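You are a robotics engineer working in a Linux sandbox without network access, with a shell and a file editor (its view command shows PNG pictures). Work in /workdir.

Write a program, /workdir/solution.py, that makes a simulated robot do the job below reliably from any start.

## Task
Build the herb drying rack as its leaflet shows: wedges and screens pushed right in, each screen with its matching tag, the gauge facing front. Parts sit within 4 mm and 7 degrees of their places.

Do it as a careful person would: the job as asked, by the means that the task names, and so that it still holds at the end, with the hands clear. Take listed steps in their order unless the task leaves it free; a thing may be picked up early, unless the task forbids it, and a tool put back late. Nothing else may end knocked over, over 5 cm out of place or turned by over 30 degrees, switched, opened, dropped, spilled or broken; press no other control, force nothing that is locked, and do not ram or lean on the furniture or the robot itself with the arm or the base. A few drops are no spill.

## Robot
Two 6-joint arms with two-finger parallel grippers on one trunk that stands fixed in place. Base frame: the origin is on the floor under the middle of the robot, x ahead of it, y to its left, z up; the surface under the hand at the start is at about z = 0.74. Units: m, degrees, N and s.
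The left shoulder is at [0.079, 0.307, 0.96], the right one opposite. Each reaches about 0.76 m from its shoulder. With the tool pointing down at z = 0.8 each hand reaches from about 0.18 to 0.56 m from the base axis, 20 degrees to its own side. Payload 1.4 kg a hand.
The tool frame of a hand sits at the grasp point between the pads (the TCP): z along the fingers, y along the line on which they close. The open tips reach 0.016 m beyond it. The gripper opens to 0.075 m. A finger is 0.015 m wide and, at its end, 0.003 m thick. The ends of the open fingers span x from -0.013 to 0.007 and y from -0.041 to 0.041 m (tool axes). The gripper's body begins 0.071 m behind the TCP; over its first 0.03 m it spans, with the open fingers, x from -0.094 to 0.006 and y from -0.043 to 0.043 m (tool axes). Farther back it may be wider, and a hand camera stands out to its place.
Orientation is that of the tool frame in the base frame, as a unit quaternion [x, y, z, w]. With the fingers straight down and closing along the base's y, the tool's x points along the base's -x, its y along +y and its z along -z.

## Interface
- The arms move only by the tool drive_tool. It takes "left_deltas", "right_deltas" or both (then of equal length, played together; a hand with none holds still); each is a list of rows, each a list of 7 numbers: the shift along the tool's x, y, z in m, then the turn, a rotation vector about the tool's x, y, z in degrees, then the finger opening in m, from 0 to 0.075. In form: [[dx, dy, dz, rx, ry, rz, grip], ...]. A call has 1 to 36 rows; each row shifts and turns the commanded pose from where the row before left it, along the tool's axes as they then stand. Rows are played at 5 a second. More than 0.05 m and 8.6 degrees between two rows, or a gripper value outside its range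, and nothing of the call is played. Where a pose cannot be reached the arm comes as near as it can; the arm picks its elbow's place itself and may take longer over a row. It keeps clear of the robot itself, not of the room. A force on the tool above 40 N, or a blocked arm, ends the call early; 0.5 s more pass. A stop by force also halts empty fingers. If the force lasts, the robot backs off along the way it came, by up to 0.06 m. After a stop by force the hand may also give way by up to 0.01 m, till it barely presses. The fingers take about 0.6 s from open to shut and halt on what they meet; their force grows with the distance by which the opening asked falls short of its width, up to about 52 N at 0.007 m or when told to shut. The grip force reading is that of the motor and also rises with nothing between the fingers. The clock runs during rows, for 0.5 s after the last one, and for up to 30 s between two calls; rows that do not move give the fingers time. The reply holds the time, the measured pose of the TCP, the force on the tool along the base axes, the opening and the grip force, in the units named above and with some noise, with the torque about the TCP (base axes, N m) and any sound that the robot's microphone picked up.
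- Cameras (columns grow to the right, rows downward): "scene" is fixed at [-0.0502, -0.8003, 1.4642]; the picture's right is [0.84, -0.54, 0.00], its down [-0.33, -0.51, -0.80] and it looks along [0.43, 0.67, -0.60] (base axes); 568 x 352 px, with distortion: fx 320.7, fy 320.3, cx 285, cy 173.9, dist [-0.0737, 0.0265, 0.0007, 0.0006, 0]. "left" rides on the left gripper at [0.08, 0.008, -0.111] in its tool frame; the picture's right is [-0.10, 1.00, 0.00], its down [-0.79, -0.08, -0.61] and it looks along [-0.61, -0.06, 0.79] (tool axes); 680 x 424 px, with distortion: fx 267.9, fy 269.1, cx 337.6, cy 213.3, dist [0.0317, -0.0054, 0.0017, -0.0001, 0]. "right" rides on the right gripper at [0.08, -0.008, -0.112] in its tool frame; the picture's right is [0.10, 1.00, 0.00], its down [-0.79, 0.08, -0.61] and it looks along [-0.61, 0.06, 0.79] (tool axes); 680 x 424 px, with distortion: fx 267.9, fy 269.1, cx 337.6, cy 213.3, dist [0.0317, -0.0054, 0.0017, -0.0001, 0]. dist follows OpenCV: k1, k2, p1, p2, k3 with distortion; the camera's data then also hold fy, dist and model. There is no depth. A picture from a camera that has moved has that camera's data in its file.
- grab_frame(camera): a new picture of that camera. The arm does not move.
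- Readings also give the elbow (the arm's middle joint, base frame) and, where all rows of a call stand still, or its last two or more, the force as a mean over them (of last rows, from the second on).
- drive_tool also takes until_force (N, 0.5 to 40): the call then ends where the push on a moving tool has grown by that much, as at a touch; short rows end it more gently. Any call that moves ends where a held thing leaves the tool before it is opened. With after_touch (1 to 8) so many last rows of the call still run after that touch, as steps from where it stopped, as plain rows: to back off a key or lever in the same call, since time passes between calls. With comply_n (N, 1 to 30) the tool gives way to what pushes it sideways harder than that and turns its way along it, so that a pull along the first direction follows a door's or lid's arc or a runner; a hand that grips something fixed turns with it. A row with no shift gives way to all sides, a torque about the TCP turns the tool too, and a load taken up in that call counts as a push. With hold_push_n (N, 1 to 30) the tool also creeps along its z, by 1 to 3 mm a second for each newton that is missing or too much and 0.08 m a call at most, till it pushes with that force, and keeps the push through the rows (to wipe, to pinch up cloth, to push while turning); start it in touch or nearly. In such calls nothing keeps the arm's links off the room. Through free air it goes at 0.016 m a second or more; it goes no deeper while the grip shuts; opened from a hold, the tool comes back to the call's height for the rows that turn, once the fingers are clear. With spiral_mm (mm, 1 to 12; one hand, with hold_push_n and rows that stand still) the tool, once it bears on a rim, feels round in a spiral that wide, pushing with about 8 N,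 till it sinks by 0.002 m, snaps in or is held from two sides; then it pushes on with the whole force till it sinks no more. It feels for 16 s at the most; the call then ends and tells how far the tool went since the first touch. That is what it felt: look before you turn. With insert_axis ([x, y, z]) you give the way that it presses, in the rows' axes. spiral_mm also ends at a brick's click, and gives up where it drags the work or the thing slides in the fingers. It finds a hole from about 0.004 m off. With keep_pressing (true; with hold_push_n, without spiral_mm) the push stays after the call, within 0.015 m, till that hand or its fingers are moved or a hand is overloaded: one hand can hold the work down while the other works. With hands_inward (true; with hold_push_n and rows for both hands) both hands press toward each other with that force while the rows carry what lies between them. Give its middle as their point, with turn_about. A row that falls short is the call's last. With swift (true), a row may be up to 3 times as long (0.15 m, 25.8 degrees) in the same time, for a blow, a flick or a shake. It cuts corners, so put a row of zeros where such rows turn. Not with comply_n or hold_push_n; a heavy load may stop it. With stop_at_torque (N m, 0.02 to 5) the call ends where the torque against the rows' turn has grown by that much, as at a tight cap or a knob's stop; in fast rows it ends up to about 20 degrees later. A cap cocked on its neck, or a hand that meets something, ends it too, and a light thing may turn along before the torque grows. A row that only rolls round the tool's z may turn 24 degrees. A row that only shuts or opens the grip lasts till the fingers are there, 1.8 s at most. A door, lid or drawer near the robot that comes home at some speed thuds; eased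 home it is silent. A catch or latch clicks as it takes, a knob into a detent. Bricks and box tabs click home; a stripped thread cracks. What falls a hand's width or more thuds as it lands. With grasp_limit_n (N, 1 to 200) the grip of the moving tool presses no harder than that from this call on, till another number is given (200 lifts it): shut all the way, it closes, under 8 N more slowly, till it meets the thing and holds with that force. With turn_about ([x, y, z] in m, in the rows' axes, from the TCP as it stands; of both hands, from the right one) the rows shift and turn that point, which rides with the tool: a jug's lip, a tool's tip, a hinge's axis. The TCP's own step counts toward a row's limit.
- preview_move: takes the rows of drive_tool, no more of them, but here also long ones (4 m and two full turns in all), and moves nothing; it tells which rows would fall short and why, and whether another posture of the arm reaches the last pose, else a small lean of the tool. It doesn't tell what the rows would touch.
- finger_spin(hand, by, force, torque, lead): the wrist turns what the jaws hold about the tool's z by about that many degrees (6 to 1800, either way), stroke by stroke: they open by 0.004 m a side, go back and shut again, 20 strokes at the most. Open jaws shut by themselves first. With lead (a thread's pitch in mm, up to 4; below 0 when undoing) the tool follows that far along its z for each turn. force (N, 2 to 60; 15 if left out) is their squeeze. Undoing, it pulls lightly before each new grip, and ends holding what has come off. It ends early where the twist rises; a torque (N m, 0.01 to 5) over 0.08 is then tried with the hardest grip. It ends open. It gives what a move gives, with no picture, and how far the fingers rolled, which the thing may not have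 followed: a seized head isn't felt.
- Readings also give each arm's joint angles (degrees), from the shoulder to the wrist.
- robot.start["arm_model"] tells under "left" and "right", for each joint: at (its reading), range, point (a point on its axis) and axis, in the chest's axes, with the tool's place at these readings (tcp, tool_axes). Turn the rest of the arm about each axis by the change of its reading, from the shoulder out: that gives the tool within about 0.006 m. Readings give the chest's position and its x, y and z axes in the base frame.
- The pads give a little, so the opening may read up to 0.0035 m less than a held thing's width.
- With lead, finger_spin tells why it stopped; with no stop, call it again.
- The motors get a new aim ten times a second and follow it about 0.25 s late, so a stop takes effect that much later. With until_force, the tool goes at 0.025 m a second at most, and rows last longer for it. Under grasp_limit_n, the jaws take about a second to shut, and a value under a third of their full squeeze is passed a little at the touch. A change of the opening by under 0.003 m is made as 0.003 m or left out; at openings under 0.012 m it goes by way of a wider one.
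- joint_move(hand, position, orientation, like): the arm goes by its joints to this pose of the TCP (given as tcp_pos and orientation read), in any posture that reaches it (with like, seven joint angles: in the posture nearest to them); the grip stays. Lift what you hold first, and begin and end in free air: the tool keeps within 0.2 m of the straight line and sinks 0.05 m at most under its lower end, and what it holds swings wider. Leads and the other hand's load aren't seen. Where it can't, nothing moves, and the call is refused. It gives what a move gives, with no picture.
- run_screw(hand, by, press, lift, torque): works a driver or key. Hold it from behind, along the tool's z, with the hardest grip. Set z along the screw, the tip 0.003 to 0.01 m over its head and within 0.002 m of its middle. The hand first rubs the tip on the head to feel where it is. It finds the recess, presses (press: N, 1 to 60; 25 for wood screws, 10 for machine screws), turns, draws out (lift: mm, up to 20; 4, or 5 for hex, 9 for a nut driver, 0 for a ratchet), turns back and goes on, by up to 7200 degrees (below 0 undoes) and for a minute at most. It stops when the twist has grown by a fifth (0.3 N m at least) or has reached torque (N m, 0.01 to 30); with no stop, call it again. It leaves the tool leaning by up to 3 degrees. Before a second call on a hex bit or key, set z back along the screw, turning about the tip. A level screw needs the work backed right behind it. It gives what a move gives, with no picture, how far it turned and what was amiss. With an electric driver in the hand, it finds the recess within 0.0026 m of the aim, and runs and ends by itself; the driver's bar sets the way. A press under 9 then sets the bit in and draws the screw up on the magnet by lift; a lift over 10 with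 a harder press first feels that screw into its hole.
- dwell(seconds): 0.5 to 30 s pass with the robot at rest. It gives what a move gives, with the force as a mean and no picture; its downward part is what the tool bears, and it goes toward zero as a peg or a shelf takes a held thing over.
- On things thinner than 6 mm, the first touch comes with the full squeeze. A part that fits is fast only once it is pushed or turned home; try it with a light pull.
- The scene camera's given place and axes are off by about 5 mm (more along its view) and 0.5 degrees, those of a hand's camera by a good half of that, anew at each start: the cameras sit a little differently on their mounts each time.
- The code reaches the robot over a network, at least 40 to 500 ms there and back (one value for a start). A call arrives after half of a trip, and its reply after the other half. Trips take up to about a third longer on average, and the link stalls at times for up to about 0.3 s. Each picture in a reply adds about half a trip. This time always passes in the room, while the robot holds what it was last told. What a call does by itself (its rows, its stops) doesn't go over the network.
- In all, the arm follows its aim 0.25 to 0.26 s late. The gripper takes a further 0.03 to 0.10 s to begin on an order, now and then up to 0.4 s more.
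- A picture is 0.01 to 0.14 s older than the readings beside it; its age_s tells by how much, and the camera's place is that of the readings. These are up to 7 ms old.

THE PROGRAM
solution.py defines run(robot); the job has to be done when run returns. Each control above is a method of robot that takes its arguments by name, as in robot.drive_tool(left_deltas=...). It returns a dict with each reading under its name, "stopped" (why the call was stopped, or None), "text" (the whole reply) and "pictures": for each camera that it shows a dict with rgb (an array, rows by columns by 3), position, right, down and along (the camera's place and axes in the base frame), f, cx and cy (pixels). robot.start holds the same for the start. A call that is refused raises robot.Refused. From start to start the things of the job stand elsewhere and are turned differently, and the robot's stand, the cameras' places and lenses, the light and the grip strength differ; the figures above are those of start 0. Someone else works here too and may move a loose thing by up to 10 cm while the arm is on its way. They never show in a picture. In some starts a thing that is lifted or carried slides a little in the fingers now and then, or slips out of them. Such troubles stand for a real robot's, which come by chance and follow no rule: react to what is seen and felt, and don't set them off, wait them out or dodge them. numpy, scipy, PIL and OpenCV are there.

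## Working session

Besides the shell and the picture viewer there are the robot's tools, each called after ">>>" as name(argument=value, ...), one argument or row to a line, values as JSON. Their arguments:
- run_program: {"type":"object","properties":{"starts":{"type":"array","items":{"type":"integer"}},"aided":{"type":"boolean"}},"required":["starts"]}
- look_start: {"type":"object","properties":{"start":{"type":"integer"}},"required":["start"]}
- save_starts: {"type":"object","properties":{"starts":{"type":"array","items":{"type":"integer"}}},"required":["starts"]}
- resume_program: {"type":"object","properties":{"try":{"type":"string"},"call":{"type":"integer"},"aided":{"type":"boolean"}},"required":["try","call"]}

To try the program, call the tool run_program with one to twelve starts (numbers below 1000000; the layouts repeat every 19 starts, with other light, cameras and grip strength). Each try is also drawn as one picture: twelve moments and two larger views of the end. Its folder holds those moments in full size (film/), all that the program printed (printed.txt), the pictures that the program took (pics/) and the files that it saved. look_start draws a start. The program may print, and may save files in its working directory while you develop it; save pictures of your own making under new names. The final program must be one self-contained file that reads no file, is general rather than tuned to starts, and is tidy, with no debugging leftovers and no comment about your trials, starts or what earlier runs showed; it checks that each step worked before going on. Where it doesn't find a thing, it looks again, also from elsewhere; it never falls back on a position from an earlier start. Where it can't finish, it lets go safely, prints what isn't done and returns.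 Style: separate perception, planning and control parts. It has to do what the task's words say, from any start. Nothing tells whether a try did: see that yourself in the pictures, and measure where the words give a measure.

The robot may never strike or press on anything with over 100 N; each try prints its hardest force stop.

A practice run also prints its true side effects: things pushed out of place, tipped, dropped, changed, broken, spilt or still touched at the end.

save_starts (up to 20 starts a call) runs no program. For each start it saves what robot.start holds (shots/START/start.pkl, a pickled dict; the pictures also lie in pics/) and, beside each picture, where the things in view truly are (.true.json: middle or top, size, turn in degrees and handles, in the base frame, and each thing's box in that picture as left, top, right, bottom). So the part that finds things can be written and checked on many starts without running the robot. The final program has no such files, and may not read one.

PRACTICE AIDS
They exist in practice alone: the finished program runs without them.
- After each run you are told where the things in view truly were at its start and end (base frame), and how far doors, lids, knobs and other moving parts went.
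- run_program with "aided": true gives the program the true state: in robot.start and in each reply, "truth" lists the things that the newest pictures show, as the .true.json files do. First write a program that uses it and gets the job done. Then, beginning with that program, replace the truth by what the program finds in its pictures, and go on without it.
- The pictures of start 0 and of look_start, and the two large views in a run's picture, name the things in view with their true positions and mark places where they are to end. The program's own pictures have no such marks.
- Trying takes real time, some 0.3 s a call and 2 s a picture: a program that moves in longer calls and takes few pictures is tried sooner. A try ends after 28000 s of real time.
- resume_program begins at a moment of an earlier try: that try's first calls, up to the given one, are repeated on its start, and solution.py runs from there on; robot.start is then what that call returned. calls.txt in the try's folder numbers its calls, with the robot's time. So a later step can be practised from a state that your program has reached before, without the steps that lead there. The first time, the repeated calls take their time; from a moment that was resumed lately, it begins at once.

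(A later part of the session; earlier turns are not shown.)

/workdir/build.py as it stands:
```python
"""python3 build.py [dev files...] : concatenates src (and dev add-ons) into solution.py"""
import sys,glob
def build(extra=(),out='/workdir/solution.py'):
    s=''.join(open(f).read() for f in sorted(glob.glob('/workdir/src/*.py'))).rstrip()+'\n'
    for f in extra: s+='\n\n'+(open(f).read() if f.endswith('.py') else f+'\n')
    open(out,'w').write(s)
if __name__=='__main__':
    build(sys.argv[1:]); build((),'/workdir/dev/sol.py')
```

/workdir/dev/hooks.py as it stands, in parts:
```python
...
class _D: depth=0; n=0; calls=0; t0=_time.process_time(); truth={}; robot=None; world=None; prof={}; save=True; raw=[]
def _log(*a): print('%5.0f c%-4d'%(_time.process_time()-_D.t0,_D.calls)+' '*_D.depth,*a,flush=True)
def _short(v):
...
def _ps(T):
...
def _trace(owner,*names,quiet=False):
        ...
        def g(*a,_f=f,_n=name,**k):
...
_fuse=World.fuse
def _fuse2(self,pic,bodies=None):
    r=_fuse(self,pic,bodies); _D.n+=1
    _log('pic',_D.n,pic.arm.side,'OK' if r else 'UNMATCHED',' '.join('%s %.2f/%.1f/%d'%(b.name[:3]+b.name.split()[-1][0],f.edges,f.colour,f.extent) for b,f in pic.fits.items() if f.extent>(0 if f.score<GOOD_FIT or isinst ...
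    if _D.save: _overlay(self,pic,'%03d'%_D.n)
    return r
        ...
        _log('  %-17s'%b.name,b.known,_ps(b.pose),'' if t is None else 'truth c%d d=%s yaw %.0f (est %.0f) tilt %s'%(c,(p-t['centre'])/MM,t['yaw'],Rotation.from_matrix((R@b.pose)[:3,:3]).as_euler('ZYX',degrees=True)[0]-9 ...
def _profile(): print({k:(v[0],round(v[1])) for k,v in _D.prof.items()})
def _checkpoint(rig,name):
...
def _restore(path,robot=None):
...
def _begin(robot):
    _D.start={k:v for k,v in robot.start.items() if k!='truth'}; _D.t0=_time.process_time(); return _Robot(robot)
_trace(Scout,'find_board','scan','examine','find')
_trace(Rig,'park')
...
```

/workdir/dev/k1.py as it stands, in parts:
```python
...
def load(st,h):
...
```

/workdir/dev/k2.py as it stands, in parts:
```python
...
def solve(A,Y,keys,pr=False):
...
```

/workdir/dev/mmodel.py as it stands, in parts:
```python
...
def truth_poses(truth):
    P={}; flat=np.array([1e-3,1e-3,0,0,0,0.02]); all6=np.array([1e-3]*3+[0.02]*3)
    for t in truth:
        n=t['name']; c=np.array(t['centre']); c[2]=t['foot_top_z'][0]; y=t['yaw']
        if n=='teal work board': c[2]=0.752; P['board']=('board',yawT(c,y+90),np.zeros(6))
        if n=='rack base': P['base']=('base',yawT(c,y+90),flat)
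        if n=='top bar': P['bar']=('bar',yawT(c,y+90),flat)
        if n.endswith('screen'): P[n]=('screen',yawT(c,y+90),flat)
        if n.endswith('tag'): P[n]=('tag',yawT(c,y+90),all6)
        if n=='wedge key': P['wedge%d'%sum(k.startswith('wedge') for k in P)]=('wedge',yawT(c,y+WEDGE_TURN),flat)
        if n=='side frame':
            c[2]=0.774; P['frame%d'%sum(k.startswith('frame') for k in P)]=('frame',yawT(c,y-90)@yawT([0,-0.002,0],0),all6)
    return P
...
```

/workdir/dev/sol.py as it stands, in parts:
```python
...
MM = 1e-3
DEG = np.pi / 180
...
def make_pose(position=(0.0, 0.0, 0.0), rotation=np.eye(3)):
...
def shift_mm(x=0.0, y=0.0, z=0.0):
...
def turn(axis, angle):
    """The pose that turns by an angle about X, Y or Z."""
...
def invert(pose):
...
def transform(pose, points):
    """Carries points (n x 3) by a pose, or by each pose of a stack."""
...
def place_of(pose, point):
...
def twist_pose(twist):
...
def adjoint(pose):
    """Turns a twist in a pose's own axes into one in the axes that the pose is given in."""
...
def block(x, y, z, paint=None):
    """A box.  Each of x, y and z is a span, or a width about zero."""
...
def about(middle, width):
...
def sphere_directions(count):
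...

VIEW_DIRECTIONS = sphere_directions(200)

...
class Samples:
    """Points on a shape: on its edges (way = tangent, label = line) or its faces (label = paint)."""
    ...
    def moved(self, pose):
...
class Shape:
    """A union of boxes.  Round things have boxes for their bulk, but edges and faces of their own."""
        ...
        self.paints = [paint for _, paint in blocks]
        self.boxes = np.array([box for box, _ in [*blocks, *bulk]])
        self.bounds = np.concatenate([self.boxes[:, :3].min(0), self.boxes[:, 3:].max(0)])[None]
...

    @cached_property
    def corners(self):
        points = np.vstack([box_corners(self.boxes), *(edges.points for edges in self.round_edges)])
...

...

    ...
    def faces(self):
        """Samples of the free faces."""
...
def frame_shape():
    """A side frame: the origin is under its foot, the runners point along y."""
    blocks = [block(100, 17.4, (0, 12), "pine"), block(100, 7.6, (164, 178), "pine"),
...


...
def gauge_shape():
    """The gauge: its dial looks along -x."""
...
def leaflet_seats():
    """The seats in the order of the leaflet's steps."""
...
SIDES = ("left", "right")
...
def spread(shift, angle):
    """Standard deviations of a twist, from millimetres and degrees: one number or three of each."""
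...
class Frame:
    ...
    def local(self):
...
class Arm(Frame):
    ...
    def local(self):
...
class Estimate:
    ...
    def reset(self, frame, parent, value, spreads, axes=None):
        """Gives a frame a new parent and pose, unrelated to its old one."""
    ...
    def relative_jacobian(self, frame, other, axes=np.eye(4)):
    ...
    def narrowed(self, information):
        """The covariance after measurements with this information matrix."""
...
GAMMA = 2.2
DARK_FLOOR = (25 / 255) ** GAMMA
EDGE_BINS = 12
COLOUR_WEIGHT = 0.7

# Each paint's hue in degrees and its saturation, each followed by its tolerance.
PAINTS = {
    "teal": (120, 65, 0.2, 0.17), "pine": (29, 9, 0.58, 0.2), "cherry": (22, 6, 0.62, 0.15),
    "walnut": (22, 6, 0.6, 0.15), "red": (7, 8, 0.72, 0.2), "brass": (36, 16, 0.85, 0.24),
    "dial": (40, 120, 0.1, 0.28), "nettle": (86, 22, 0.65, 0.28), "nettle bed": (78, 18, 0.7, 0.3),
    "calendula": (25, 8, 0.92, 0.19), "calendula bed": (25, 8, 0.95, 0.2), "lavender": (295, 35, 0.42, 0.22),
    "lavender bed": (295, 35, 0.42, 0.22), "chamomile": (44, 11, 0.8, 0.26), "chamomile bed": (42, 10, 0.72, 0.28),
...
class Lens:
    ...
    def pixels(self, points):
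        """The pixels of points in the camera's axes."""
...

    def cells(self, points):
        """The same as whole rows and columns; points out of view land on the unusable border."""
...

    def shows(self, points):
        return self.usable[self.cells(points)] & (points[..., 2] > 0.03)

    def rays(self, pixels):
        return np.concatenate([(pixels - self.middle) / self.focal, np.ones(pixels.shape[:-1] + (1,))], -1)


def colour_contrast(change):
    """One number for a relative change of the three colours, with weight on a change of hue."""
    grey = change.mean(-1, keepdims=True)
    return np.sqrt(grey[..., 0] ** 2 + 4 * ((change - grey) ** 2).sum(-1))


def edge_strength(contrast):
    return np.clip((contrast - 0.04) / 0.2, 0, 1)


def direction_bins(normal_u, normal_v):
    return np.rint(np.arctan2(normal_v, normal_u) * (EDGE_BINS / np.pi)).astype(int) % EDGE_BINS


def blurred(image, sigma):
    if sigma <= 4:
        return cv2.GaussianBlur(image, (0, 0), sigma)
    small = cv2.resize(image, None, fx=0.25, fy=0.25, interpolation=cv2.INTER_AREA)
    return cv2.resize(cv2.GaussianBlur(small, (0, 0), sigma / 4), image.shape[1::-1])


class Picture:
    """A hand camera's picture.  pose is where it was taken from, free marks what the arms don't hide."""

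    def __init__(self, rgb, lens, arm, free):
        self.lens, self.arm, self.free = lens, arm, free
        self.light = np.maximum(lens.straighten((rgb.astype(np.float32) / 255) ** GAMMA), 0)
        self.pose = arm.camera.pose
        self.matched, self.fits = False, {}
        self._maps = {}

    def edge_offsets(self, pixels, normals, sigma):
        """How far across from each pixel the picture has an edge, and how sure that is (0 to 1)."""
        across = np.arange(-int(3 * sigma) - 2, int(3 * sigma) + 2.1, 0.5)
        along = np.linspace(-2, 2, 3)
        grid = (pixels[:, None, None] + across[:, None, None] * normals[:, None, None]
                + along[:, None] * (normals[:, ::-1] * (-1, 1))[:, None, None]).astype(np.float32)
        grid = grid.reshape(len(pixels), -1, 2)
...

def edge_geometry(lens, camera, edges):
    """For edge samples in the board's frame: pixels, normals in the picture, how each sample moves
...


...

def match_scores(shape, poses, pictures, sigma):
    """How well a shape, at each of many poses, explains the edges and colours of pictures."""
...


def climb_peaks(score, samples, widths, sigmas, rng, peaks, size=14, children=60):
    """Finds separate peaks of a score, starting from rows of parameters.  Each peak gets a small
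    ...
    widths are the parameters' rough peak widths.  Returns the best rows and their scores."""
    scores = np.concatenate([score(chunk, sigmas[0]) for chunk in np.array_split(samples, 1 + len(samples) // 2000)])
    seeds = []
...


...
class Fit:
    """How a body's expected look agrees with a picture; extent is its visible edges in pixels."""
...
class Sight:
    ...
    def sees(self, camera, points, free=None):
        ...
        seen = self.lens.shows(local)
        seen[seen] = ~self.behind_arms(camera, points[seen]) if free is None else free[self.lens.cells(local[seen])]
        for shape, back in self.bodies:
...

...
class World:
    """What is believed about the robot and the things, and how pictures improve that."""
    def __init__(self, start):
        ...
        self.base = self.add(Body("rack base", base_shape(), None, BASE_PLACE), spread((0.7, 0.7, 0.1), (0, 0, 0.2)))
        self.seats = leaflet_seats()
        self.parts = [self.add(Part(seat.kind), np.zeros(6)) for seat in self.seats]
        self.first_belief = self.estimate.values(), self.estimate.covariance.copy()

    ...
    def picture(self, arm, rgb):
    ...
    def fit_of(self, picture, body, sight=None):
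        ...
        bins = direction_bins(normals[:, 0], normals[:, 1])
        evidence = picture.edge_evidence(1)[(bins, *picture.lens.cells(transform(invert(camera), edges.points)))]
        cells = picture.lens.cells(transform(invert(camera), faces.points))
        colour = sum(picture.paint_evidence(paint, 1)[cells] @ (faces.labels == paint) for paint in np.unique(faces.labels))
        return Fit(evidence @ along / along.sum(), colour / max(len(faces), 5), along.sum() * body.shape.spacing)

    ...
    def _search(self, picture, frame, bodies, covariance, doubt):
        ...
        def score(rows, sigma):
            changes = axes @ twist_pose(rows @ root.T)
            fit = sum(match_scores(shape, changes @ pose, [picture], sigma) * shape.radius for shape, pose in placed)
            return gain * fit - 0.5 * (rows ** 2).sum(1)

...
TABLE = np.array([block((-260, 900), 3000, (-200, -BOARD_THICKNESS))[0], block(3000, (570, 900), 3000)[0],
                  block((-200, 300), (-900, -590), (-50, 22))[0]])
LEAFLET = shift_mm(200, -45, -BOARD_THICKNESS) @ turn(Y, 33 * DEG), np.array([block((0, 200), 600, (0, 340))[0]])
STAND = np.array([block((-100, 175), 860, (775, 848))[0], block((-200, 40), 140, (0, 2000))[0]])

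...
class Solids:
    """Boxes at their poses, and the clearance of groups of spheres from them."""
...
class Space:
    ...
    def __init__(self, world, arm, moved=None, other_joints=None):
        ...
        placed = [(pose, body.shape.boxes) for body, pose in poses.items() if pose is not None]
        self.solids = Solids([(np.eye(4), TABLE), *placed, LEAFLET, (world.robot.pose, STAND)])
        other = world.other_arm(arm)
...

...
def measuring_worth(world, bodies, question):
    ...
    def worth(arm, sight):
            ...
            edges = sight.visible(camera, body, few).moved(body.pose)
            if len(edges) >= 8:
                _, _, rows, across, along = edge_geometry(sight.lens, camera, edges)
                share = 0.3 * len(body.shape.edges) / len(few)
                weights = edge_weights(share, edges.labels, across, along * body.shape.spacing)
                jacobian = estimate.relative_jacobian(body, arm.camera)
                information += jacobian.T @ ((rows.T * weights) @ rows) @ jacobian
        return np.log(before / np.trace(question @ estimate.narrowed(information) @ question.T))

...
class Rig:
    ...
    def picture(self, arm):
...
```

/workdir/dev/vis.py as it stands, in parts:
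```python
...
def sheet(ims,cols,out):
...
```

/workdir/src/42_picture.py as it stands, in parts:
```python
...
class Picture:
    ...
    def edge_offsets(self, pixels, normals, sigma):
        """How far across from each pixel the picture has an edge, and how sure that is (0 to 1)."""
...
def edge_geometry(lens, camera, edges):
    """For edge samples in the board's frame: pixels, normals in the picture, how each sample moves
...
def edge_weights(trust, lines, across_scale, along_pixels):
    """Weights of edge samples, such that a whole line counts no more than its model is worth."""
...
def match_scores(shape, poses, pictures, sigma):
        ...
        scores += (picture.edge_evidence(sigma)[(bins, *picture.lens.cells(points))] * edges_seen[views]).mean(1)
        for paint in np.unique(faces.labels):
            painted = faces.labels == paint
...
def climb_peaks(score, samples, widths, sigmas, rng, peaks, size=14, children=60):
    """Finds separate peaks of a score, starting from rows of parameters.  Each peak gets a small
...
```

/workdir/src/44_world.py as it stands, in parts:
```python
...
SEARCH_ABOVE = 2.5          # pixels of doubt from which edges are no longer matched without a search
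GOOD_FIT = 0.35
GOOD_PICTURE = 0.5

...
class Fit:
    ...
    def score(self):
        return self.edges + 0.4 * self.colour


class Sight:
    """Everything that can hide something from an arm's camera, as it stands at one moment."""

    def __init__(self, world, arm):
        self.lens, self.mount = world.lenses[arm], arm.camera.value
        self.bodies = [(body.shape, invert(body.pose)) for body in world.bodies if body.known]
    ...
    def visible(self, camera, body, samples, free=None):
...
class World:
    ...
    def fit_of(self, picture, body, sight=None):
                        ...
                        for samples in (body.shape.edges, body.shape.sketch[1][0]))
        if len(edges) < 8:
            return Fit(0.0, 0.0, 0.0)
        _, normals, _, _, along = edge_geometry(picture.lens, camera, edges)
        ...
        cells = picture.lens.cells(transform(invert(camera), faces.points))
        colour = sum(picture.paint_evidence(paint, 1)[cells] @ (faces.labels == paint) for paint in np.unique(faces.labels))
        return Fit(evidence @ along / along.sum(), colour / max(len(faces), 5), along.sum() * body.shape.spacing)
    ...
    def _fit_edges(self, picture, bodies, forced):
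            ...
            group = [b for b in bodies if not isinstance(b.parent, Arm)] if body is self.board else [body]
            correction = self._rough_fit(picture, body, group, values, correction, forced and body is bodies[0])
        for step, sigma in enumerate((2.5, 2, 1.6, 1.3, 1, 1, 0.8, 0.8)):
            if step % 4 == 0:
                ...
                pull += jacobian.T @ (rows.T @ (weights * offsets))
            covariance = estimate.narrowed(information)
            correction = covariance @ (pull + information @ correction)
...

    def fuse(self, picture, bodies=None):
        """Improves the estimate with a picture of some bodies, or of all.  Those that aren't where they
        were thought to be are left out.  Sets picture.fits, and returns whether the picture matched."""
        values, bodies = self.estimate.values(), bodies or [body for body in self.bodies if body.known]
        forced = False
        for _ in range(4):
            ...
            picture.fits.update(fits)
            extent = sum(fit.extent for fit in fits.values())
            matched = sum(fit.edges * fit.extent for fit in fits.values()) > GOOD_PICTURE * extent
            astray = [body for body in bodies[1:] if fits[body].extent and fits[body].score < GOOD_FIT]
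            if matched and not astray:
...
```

```bash
cd /workdir; free -m; cat /sys/fs/cgroup/memory.max /sys/fs/cgroup/memory.peak /sys/fs/cgroup/memory.events /sys/fs/cgroup/cpu.max 2>/dev/null; nproc; ls runs/008_start1 runs/008_start8; df -h /workdir | tail -1; python3 - <<'EOF'
import pickle
d=pickle.load(open('/workdir/runs/008_start8/recs.pkl','rb'))
print([(t['centre'],t['tilt']) for t in d['truth'] if 'gauge' in t['name']])
EOF
```

```text
               total        used        free      shared  buff/cache   available
Mem:            3984         350        3438          13         416        3634
Swap:              0           0           0
2
runs/008_start1:
calls.txt
film
film.png
pics
printed.txt
solution.py

runs/008_start8:
calls.txt
ck_survey_c34.pkl
film
film.png
pics
printed.txt
recs.pkl
solution.py
/dev/vda        252G  3.3G   78G   5% /
[([0.526, -0.514, 0.771], 0)]
```

View /workdir/runs/008_start8/film.png

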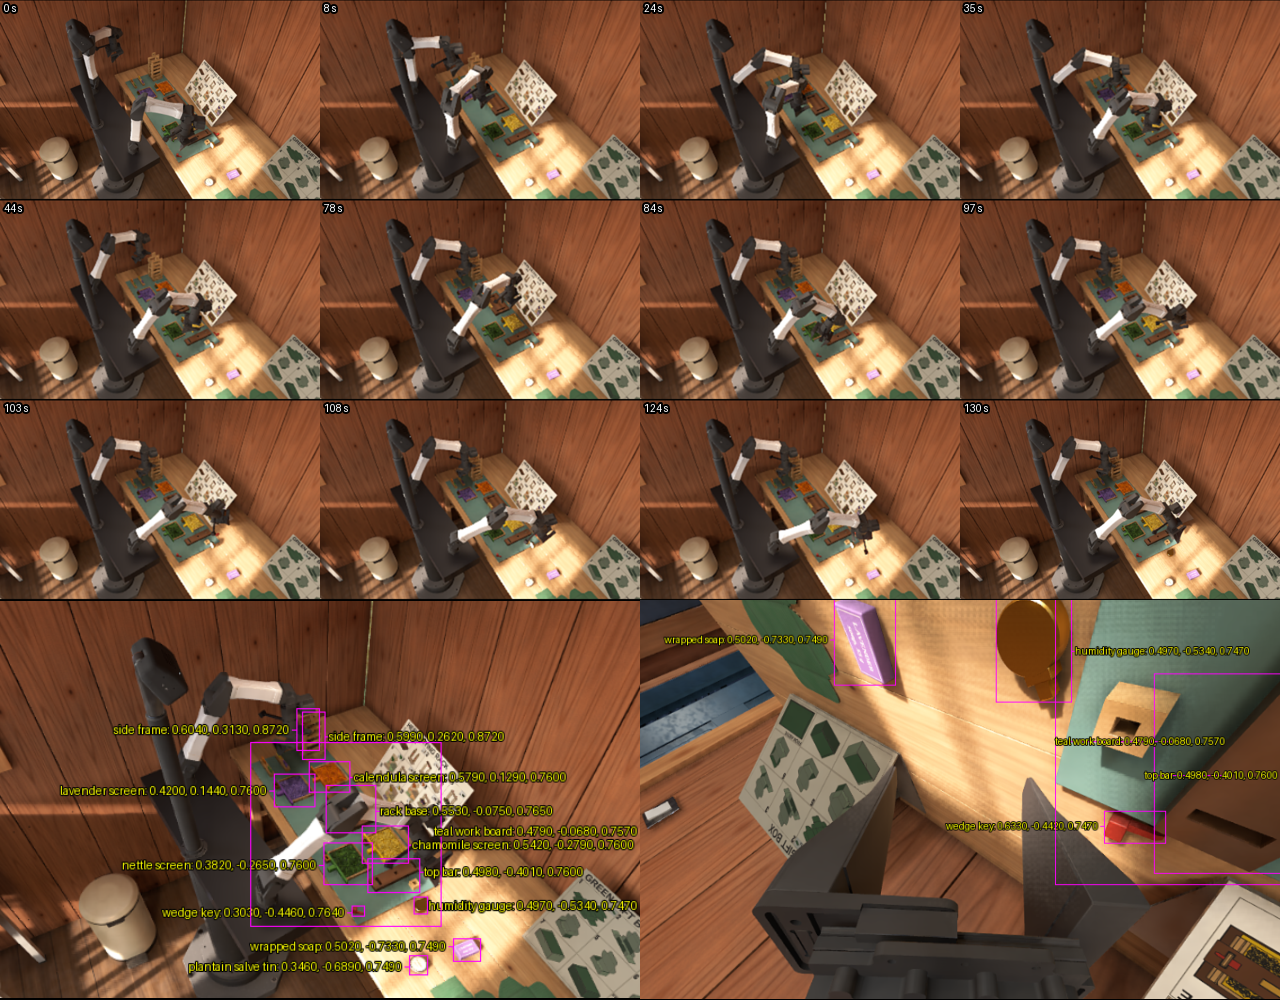

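```bash
cd /workdir && python3 - <<'EOF'
s=open('src/42_picture.py').read()
old=s[s.index('    def cells(self, points):'):s.index('    def shows(self')]
new='''    def cells(self, points, step=1):
        """The same as indices into a flattened image, which may be coarser by a step; points out of
        view land on the unusable border."""
        scale = np.float32(self.focal / step) / np.maximum(points[..., 2], np.float32(1e-3))
        columns, rows = (np.clip(points[..., axis] * scale + np.float32((self.middle[axis] + 0.5) / step), 0, size // step - 1)
                         .astype(np.int32) for axis, size in enumerate((self.width, self.height)))
        return rows * (self.width // step) + columns

'''
s=s.replace(old,new)
s=s.replace("return self.usable[self.cells(points)] & (points[..., 2] > 0.03)","return self.usable.take(self.cells(points)) & (points[..., 2] > 0.03)")
old=s[s.index('def direction_bins'):s.index('class Picture:')]
new='''def direction_bins(normal_u, normal_v):
    slopes = normal_v / (np.abs(normal_u) + np.float32(1e-12)) * np.sign(normal_u + np.float32(1e-20))
    return (np.arctan(slopes) * np.float32(EDGE_BINS / np.pi) + np.float32(EDGE_BINS + 0.5)).astype(np.int32) % EDGE_BINS


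def map_step(sigma):
    """By how much a map with this blur may be coarser than the picture."""
    return 1 if sigma <= 2 else 2 if sigma <= 4 else 4


def coarser(image, step):
    size = image.shape[1] // step, image.shape[0] // step
    return cv2.resize(image[:size[1] * step, :size[0] * step].astype(np.float32), size, interpolation=cv2.INTER_AREA)


def blurred(image, sigma, step):
    """A blurred copy of an image, coarser by a step."""
    working = map_step(sigma)
    result = cv2.GaussianBlur(coarser(image, working), (0, 0), sigma / working)
    return cv2.resize(result, (image.shape[1] // step, image.shape[0] // step))


def packed(evidence):
    return np.clip(np.rint(evidence / EVIDENCE_UNIT), -127, 127).astype(np.int8)


'''
s=s.replace(old,new).replace("COLOUR_WEIGHT = 0.7\n","COLOUR_WEIGHT = 0.7\nEVIDENCE_UNIT = 1 / 40\n")
old=s[s.index('    @cached_property\n    def _thin_edges'):s.index('def edge_geometry')]
new='''    def shows(self, points):
        """Whether points, in the board's frame, fall on free pixels."""
        return self.free.take(self.lens.cells(transform(invert(self.pose), points)))

    @cached_property
    def _thin_edges(self):
        """The pixels on thinned edges: their flat indices, strengths and directions."""
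        logs = cv2.GaussianBlur(np.log(self.light + DARK_FLOOR) / GAMMA, (0, 0), 0.7)
        grey = logs.mean(2, keepdims=True)
        channels = np.concatenate([grey, 2 * (logs - grey)], 2)
        du, dv = (cv2.Sobel(channels, cv2.CV_32F, *order, scale=0.3) for order in ((1, 0), (0, 1)))
        uu, vv, uv = (np.einsum("ijk,ijk->ij", a, b) for a, b in ((du, du), (dv, dv), (du, dv)))
        contrast, angle = np.sqrt(np.hypot(uu - vv, 2 * uv)), 0.5 * np.arctan2(2 * uv, uu - vv)
        rows, columns = np.indices(angle.shape, np.float32)
        strength = edge_strength(contrast) * self.free
        for sign in (1, -1):
            beside = cv2.remap(contrast, columns + sign * np.cos(angle), rows + sign * np.sin(angle), cv2.INTER_LINEAR)
            strength[contrast < beside] = 0
        indices = np.flatnonzero(strength)
        return indices, strength.take(indices), angle.take(indices)

    def edge_evidence(self, bins, points, sigma):
        """For points in the camera's axes, the log odds of an edge of some direction near each,
        against the clutter around."""
        step = map_step(sigma)
        if sigma not in self._maps:
            indices, strength, angle = self._thin_edges
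            floor, free, edges, maps = 0.03 / sigma, coarser(self.free, step) > 0.9, np.zeros(self.free.shape, np.float32), []
            for direction in np.arange(EDGE_BINS) * np.pi / EDGE_BINS:
                edges.put(indices, strength * np.exp(11 * (np.cos(2 * (angle - direction)) - 1)))
                near, around = blurred(edges, sigma, step), blurred(edges, 8 + 3 * sigma, step)
                maps.append(packed(np.log((floor + near) / (floor + around)) * free))
            self._maps[sigma] = np.array(maps)
        maps = self._maps[sigma]
        return maps.take(bins * maps[0].size + self.lens.cells(points, step)) * np.float32(EVIDENCE_UNIT)

    @cached_property
    def _hsv(self):
        return cv2.cvtColor(coarser(self.light, 2) ** np.float32(1 / GAMMA), cv2.COLOR_RGB2HSV)

    def paint_evidence(self, paint, points, sigma):
        """For points in the camera's axes, from -1 to 1, whether they have a paint's colour."""
        step = max(2, map_step(sigma))
        if (paint, sigma) not in self._maps:
            hue, hue_tolerance, saturation, saturation_tolerance = PAINTS[paint]
            hues, saturations, values = cv2.split(self._hsv)
            off = np.square(np.square(((hues - hue + 180) % 360 - 180) / hue_tolerance))
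            off += np.square(np.square((saturations - saturation) / saturation_tolerance))
            evidence = (2 / (1 + off) - 1) * np.clip((values - 0.03) / 0.07, 0, 1) * coarser(self.free, 2)
            evidence[(evidence < 0) & (values > 0.97)] *= 0.2
            self._maps[paint, sigma] = packed(blurred(evidence, sigma / 2, step // 2) * (coarser(self.free, step) > 0.9))
        return self._maps[paint, sigma].take(self.lens.cells(points, step)) * np.float32(EVIDENCE_UNIT)


'''
s=s.replace(old,new)
old=s[s.index('def match_scores'):s.index('def climb_peaks')]
new='''def applied(matrices, vectors):
    """Each of many matrices times each of many vectors, with the components on the last axis."""
    products = matrices.reshape(-1, vectors.shape[1]).astype(np.float32) @ vectors.T.astype(np.float32)
    return np.swapaxes(products.reshape(len(matrices), -1, len(vectors)), 1, 2)


def match_scores(shape, poses, picture, sigma):
    """How well a shape, at each of many poses, explains the edges and colours of a picture.  The more
    blurred the picture, the fewer samples are used."""
    (edges, edges_seen), (faces, faces_seen) = ((samples[::1 + sigma // 2], seen[:, ::1 + sigma // 2])
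                                                for samples, seen in shape.sketch)
    placed = invert(picture.pose) @ poses
    views = np.argmax((invert(placed)[:, :3, 3] - shape.centre).astype(np.float32) @ VIEW_DIRECTIONS.T, 1)
    rotations = placed[:, :3, :3]
    carried = np.concatenate([rotations, np.cross(placed[:, :3, 3:], rotations, axis=1)], 2)[:, :2]
    normals = applied(carried, np.hstack([np.cross(edges.points, edges.ways), edges.ways]))
    points = applied(placed[:, :3], np.pad(edges.points, ((0, 0), (0, 1)), constant_values=1))
    evidence = picture.edge_evidence(direction_bins(normals[..., 0], normals[..., 1]), points, sigma)
    scores = (evidence * edges_seen[views]).mean(1)
    for paint in set(faces.labels):
        painted = faces.labels == paint
        points = applied(placed[:, :3], np.pad(faces.points[painted], ((0, 0), (0, 1)), constant_values=1))
        evidence = picture.paint_evidence(paint, points, sigma) * faces_seen[:, painted][views]
        scores += COLOUR_WEIGHT * evidence.sum(1) / len(faces)
    return scores


'''
s=s.replace(old,new).replace("1 + len(samples) // 2000","1 + len(samples) // 1500")
open('src/42_picture.py','w').write(s)

s=open('src/20_shapes.py').read()
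s=s.replace("VIEW_DIRECTIONS = sphere_directions(200)","VIEW_DIRECTIONS = sphere_directions(200).astype(np.float32)")
open('src/20_shapes.py','w').write(s)

s=open('src/44_world.py').read()
s=s.replace("free[self.lens.cells(local[seen])]","free.take(self.lens.cells(local[seen]))")
old=s[s.index("        evidence = picture.edge_evidence(1)["):s.index("        return Fit(evidence @ along")]
new='''        evidence = picture.edge_evidence(bins, transform(invert(camera), edges.points), 1)
        colour = sum(picture.paint_evidence(paint, transform(invert(camera), faces.points[faces.labels == paint]), 1).sum()
                     for paint in set(faces.labels))
'''
s=s.replace(old,new).replace("changes @ pose, [picture], sigma)","changes @ pose, picture, sigma)")
s=s.replace("        self.seats = leaflet_seats()\n","        self.searching = True           # whether there may be parts in places that aren't known\n        self.seats = leaflet_seats()\n")
open('src/44_world.py','w').write(s)

s=open('src/50_space.py').read()
s=s.replace('''STAND = np''','''UNEXPLORED = np.array([block((-230, 260), 1100, (-50, 60))[0]])
STAND = np''')
s=s.replace('''        self.solids = Solids([(np.eye(4), TABLE), *placed,''','''        placed += [(np.eye(4), UNEXPLORED)] * world.searching
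        self.solids = Solids([(np.eye(4), TABLE), *placed,''')
open('src/50_space.py','w').write(s)
EOF
grep -n "sorted(set\|set(faces" src/*.py | head
cat > dev/data.py <<'EOF'
import pickle,glob,time,sys,numpy as np
import sol as S; from sol import *
exec(open('/workdir/dev/hooks.py').read().split("_trace(Scout")[0]); _D.save=False; World.fuse=_fuse
def load(st):
    run=sorted(glob.glob(f'/workdir/runs/*_start{st}/recs.pkl'))[-1]; d=pickle.load(open(run,'rb'))
    rig=_restore(glob.glob(run.replace('recs.pkl','ck_survey*'))[0]); w=rig.world; pics=[]
    for r in d['recs']:
        arm=w.arms[SIDES.index(r['side'])]; p=Picture(r['rgb'],w.lenses[arm],arm,r['free']); p.pose=r['pose']; p.tag=r['tag']; p.matched=r['matched']; pics.append(p)
    b=[t for t in d['truth'] if t['name']=='teal work board'][0]
    fr=[t for t in d['truth'] if t['name']=='side frame']; v=np.mean([t['centre'] for t in fr],0)-b['centre']
    B=make_pose([*b['centre'][:2],0.752])@turn(Z,np.arctan2(v[1],v[0])-np.arctan2(365,90))
    for t in d['truth']: t['c']=place_of(invert(B),np.array(t['centre'])); t['byaw']=t['yaw']-b['yaw']
    return w,pics,d['truth']
EOF
python3 build.py; cd dev; export OMP_NUM_THREADS=1 OPENBLAS_NUM_THREADS=1; cat > t7.py <<'EOF'
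from data import *
import vis
ims=[]
for st in (4,5,7,9,11,16):
    w,pics,T=load(st)
    t=[t for t in T if 'gauge' in t['name']][0]; print(st,t['c']/MM,t['byaw'],t['tilt'],t['size'],t['foot_top_z'])
    for p in pics:
        if p.tag!='scan' and 'gauge' in p.tag['name']:
            u,v=p.lens.pixels(place_of(invert(p.pose),t['c'])).astype(int)
            im=np.pad((255*np.clip(p.light,0,1)**(0.7/2.2)).astype(np.uint8)[:,:,::-1],((70,70),(70,70),(0,0)))[v:v+140,u:u+140]
            ims.append(cv2.resize(im[::-1,::-1],None,fx=2,fy=2,interpolation=cv2.INTER_CUBIC))
vis.sheet(ims,6,'../v/a.png')
EOF
python3 t7.py
```

```text
src/42_picture.py:213:    for paint in set(faces.labels):
src/44_world.py:136:                     for paint in set(faces.labels))
4 [  82.2 -309.2   31. ] 78.0 0 [0.044, 0.014, 0.062] [0.752, 0.814]
5 [  79.4 -395.2   36. ] 0.0 0 [0.044, 0.014, 0.062] [0.757, 0.819]
7 [ -89.1 -444.     6. ] 78.0 63 [0.044, 0.014, 0.062] [0.724, 0.791]
9 [  76.3 -420.3   31. ] -16.0 0 [0.044, 0.014, 0.062] [0.752, 0.814]
11 [  83.1 -427.6   31. ] 25.0 0 [0.044, 0.014, 0.062] [0.752, 0.814]
16 [  79.3 -395.4   36. ] 0.0 0 [0.044, 0.014, 0.062] [0.757, 0.819]
```

View /workdir/v/a.png

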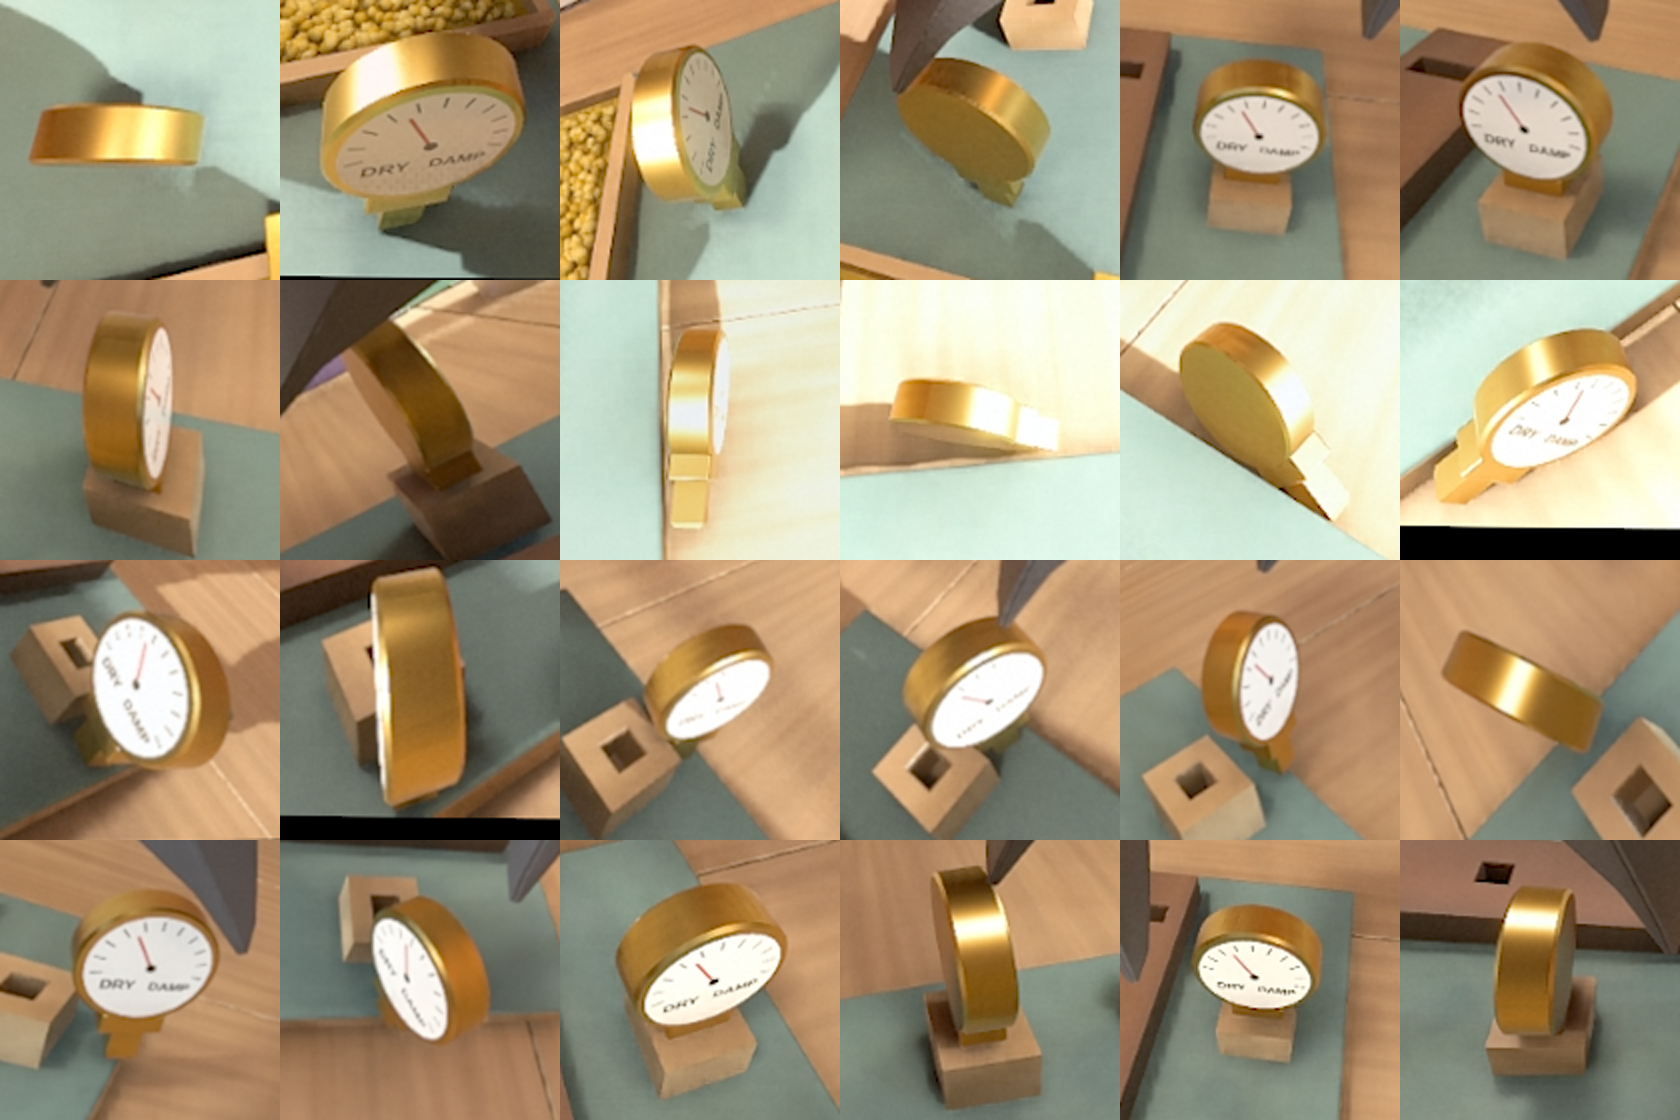

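```bash
cd /workdir && python3 - <<'EOF'
s=open('src/42_picture.py').read()
s=s.replace('''def applied(matrices''','''def edge_equations(picture, camera, body, edges, sigma):
    """The normal equations for the twist that would lay edges of a body on those of a picture."""
    pixels, normals, rows, across, along = edge_geometry(picture.lens, camera, edges.moved(body.pose))
    offsets, trust = picture.edge_offsets(pixels, normals, sigma)
    weights = edge_weights(trust, edges.labels, across, along * body.shape.spacing) / max(1, sigma) ** 2
    return (rows.T * weights) @ rows, rows.T @ (weights * offsets)


def applied(matrices''')
s=s.replace("for paint in set(faces.labels):","for paint in np.unique(faces.labels):")
open('src/42_picture.py','w').write(s)
s=open('src/44_world.py').read()
s=s.replace("for paint in set(faces.labels))","for paint in np.unique(faces.labels))")
old=s[s.index("                if len(edges) < 8:\n                    continue"):s.index("            covariance = estimate.narrowed(information)")]
new='''                if len(edges) >= 8:
                    matrix, vector = edge_equations(picture, arm.camera.pose, body, edges, sigma)
                    jacobian = estimate.relative_jacobian(body, arm.camera)
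                    information += jacobian.T @ matrix @ jacobian
                    pull += jacobian.T @ vector
'''
s=s.replace(old,new).replace("enumerate((2.5, 2, 1.6, 1.3, 1, 1, 0.8, 0.8))","enumerate(EDGE_SIGMAS)")
s=s.replace("GOOD_FIT = 0.35\n","EDGE_SIGMAS = (2.5, 2, 1.6, 1.3, 1, 1, 0.8, 0.8)\nGOOD_FIT = 0.35\n")
s=s.replace('''    def fuse(self, picture, bodies=None):
        """Improves the estimate with a picture of some bodies, or of all.  Those that aren't where they
        were thought to be are left out.  Sets picture.fits, and returns whether the picture matched."""
        values, bodies = self.estimate.values(), bodies or [body for body in self.bodies if body.known]
''','''    def fuse(self, picture):
        """Improves the estimate with a new picture.  Bodies that aren't where they were thought to be
        are left out.  Sets picture.fits, and returns whether the picture could be matched at all."""
        values, bodies = self.estimate.values(), [body for body in self.bodies if body.known]
''').replace("forced and body is bodies[0])","forced and body is self.board)")
s=s.rstrip()+'''

    def lay_on(self, pictures, part, pose, spreads):
        """Takes a part to lie near a pose, fits it to earlier pictures, and returns how well they show it."""
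        axes, row, information = make_pose(place_of(pose, part.shape.centre)), np.zeros(6), np.eye(6)
        root = adjoint(axes) * spreads
        part.parent, part.value, part.known = None, pose, True
        sight = Sight(self, self.arms[0])
        seen = [(picture, sight.visible(picture.pose, part, part.shape.edges, picture.free)) for picture in pictures]
        for sigma in EDGE_SIGMAS:
            information, pull = np.eye(6), -row
            for picture, edges in seen:
                if len(edges) >= 8:
                    matrix, vector = edge_equations(picture, picture.pose, part, edges, sigma)
                    information, pull = information + root.T @ matrix @ root, pull + root.T @ vector
            row = row + np.linalg.solve(information, pull)
            part.value = axes @ twist_pose(spreads * row) @ invert(axes) @ pose
        self.estimate.reset(part, None, part.value, spreads * np.minimum(0.3 + 2 * np.sqrt(np.diag(np.linalg.inv(information))), 1), axes)
        sight = Sight(self, self.arms[0])
        return Fit.joined([self.fit_of(picture, part, sight) for picture in pictures])


'''
s=s.replace('''        return self.edges + 0.4 * self.colour
''','''        return self.edges + 0.4 * self.colour

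    @staticmethod
    def joined(fits):
        extent = sum(fit.extent for fit in fits)
        edges, colour = sum(np.array([fit.edges, fit.colour]) * fit.extent for fit in fits) / max(extent, 1)
        return Fit(edges, colour, extent)
''').replace('''            extent = sum(fit.extent for fit in fits.values())
            matched = sum(fit.edges * fit.extent for fit in fits.values()) > GOOD_PICTURE * extent
''','''            matched = Fit.joined(fits.values()).edges > GOOD_PICTURE
''')
open('src/44_world.py','w').write(s)
s=open('dev/hooks.py').read()
s=s.replace("def _fuse2(self,pic,bodies=None):\n    r=_fuse(self,pic,bodies);","def _fuse2(self,pic,bodies=None):\n    r=_fuse(self,pic);")
s=s.replace("def _log(*a): print('%5.0f c%-4d'%(_time.process_time()-_D.t0,_D.calls)+' '*_D.depth,*a,flush=True)","def _log(*a): print('%5.0f c%-4d'%(_time.process_time()-_D.t0,_D.calls)+' '*_D.depth,*a,flush=True,file=_D.out)")
s=s.replace("raw=[]","raw=[]; out=_sys.stdout").replace("_D.t0=_time.process_time(); return","_D.t0=_time.process_time(); _D.out=open('log.txt','w'); return").replace("def _profile(): print(","def _profile(): _log(")
open('dev/hooks.py','w').write(s)
EOF
python3 build.py; cd dev; export OMP_NUM_THREADS=1 OPENBLAS_NUM_THREADS=1; cat > t8.py <<'EOF'
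from data import *
import vis
def gshape(r=22,dr=19.5,d=14,nw=20,nd=12,nz=(13,19),pw=10,pd=10,mid=40):
    angles = np.arange(0, 360, 5) * DEG
    spokes = np.column_stack([0 * angles, np.cos(angles), np.sin(angles)]); tang=np.cross(X, spokes); arcs = np.arange(len(angles)) // 9
    E=[Samples((np.array([s*d/2,0,mid])+r*spokes)*MM,spokes+s*X,tang,1000+20*s+arcs) for s in(-1,1)]
    E.append(Samples((np.array([-d/2,0,mid])+dr*spokes)*MM,0*spokes-X,tang,1100+arcs))
    o=gauge_shape(); bulk=[block(d, 2*r*np.cos(a), about(mid, 2*r*np.sin(a))) for a in np.array([15, 30, 45, 60, 75]) * DEG]
    return Shape([block(pd,pw,(0,nz[0]),'brass'),block(nd,nw,nz,'brass')],spacing=1.5,bulk=bulk,round_edges=E,round_faces=o.round_faces)
ims=[]; sh=gshape(**eval(sys.argv[1])); res={}
for st in (4,5,7,9,11,16):
    w,pics,T=load(st); g=w.parts[-1]; g.shape=sh
    t=[t for t in T if 'gauge' in t['name']][0]
    P=[p for p in pics if p.tag!='scan' and 'gauge' in p.tag['name']]
    best=None
    for tilt in ((0,) if t['tilt']==0 else (63,-63)):
        pose=make_pose(t['c'])@turn(Z,t['byaw']*DEG)@turn(X,tilt*DEG)@shift_mm(z=-31)
        rng=np.random.default_rng(0); ax=make_pose(t['c'])
        mk=lambda r: ax@twist_pose(r*spread(2,3))@invert(ax)@pose
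        r,sc=climb_peaks(lambda r,s:sum(match_scores(sh,mk(r),p,s) for p in P),rng.normal(size=(1000,6)),np.ones(6),[4,4,2,2,2,1,1],rng,6)
        if best is None or sc[0]>best[0]: best=sc[0],mk(r[0])
    f=w.lay_on(P,g,best[1],spread(3,5)); f=w.lay_on(P,g,g.value,spread(3,5)); print(st,_ps(g.value),f)
    for p in P:
        u,v=p.lens.pixels(place_of(invert(p.pose),t['c'])).astype(int)
        im=np.pad((255*np.clip(p.light,0,1)**(0.7/2.2)).astype(np.uint8)[:,:,::-1],((70,70),(70,70),(0,0)))[v:v+140,u:u+140]
        im=cv2.resize(im,None,fx=3,fy=3,interpolation=cv2.INTER_CUBIC)
        e=Sight(w,w.arms[0]).visible(p.pose,g,sh.edges,p.free)
        for q in (p.lens.pixels(transform(invert(p.pose)@g.pose,e.points))-(u-70,v-70)+.5)*3-.5: cv2.circle(im,(int(q[0]*8),int(q[1]*8)),8,(255,0,0),-1,cv2.LINE_AA,3)
        ims.append(im[::-1,::-1])
vis.sheet([ims[i] for i in (1,2,3,4,6,8,10,11,13,15,17,18)],4,'../v/a.png')
EOF
python3 t8.py "{}"
```

```text
Traceback (most recent call last):
  File "/workdir/dev/t8.py", line 22, in <module>
    f=w.lay_on(P,g,best[1],spread(3,5)); f=w.lay_on(P,g,g.value,spread(3,5)); print(st,_ps(g.value),f)
                                                                                       ^^^
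NameError: name '_ps' is not defined
```

View /workdir/v/a.png

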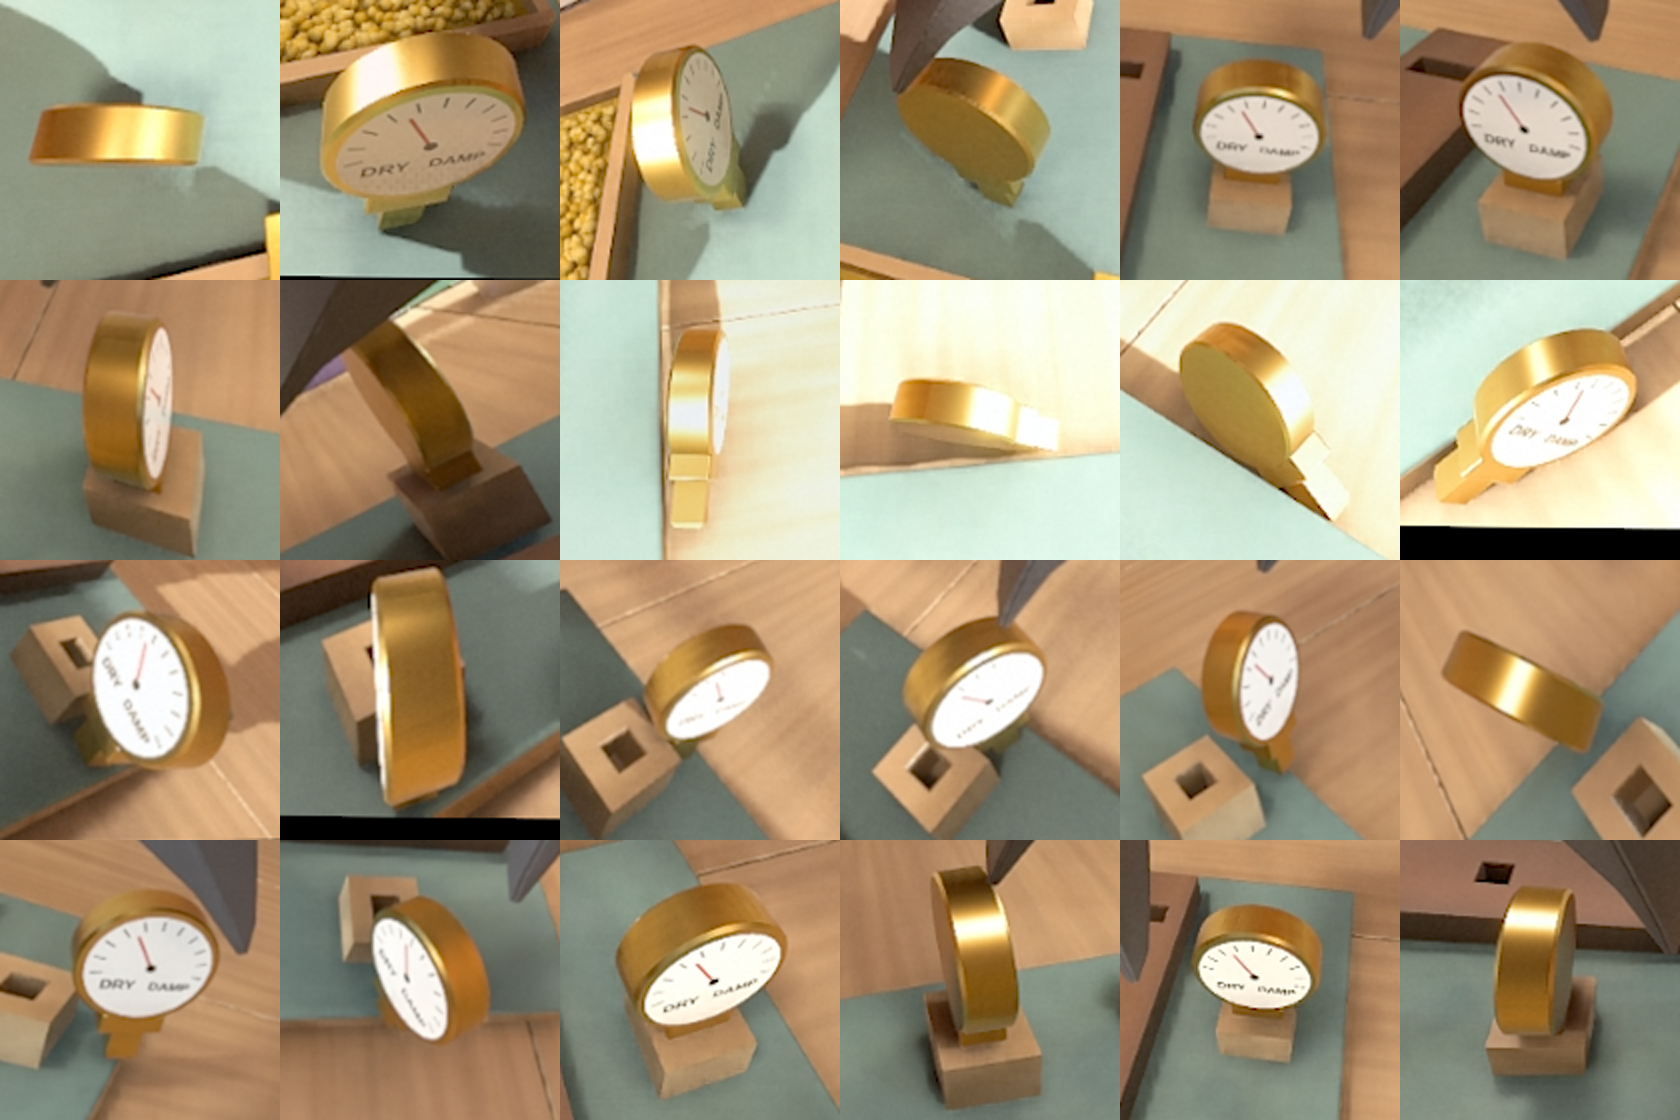

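```bash
cd /workdir/dev; export OMP_NUM_THREADS=1 OPENBLAS_NUM_THREADS=1; echo "ps=_ps; D=_D; restore=_restore" >> data.py; sed -i 's/_ps(/ps(/' t8.py; python3 t8.py "{}"
```

```text
4 (82.6 -309.6 -0.5|77.8 1.2 0.2) Fit(edges=np.float64(0.9187994479828527), colour=np.float64(-0.00039826840584765053), extent=np.float64(1625.5500902678402))
5 (80.7 -394.9 5.3|-0.6 -1.3 0.3) Fit(edges=np.float64(1.0053825263572314), colour=np.float64(0.7117075350212478), extent=np.float64(1422.4287597603472))
7 (-116.8 -437.5 -7.3|76.9 -0.4 64.2) Fit(edges=np.float64(0.8772696036739392), colour=np.float64(0.24104670670481193), extent=np.float64(1777.2468697108434))
9 (76.1 -421.2 -0.1|-17.0 -1.4 0.2) Fit(edges=np.float64(0.9385020410530257), colour=np.float64(0.43894378503204995), extent=np.float64(1700.3715897827988))
11 (83.9 -428.2 0.1|25.2 -1.1 -0.3) Fit(edges=np.float64(1.0052052346914866), colour=np.float64(0.5259467175588175), extent=np.float64(1529.9449172507889))
16 (81.0 -394.5 4.6|0.1 -0.8 1.3) Fit(edges=np.float64(0.9550107061603045), colour=np.float64(0.5193844490563307), extent=np.float64(1204.8688577327498))
```

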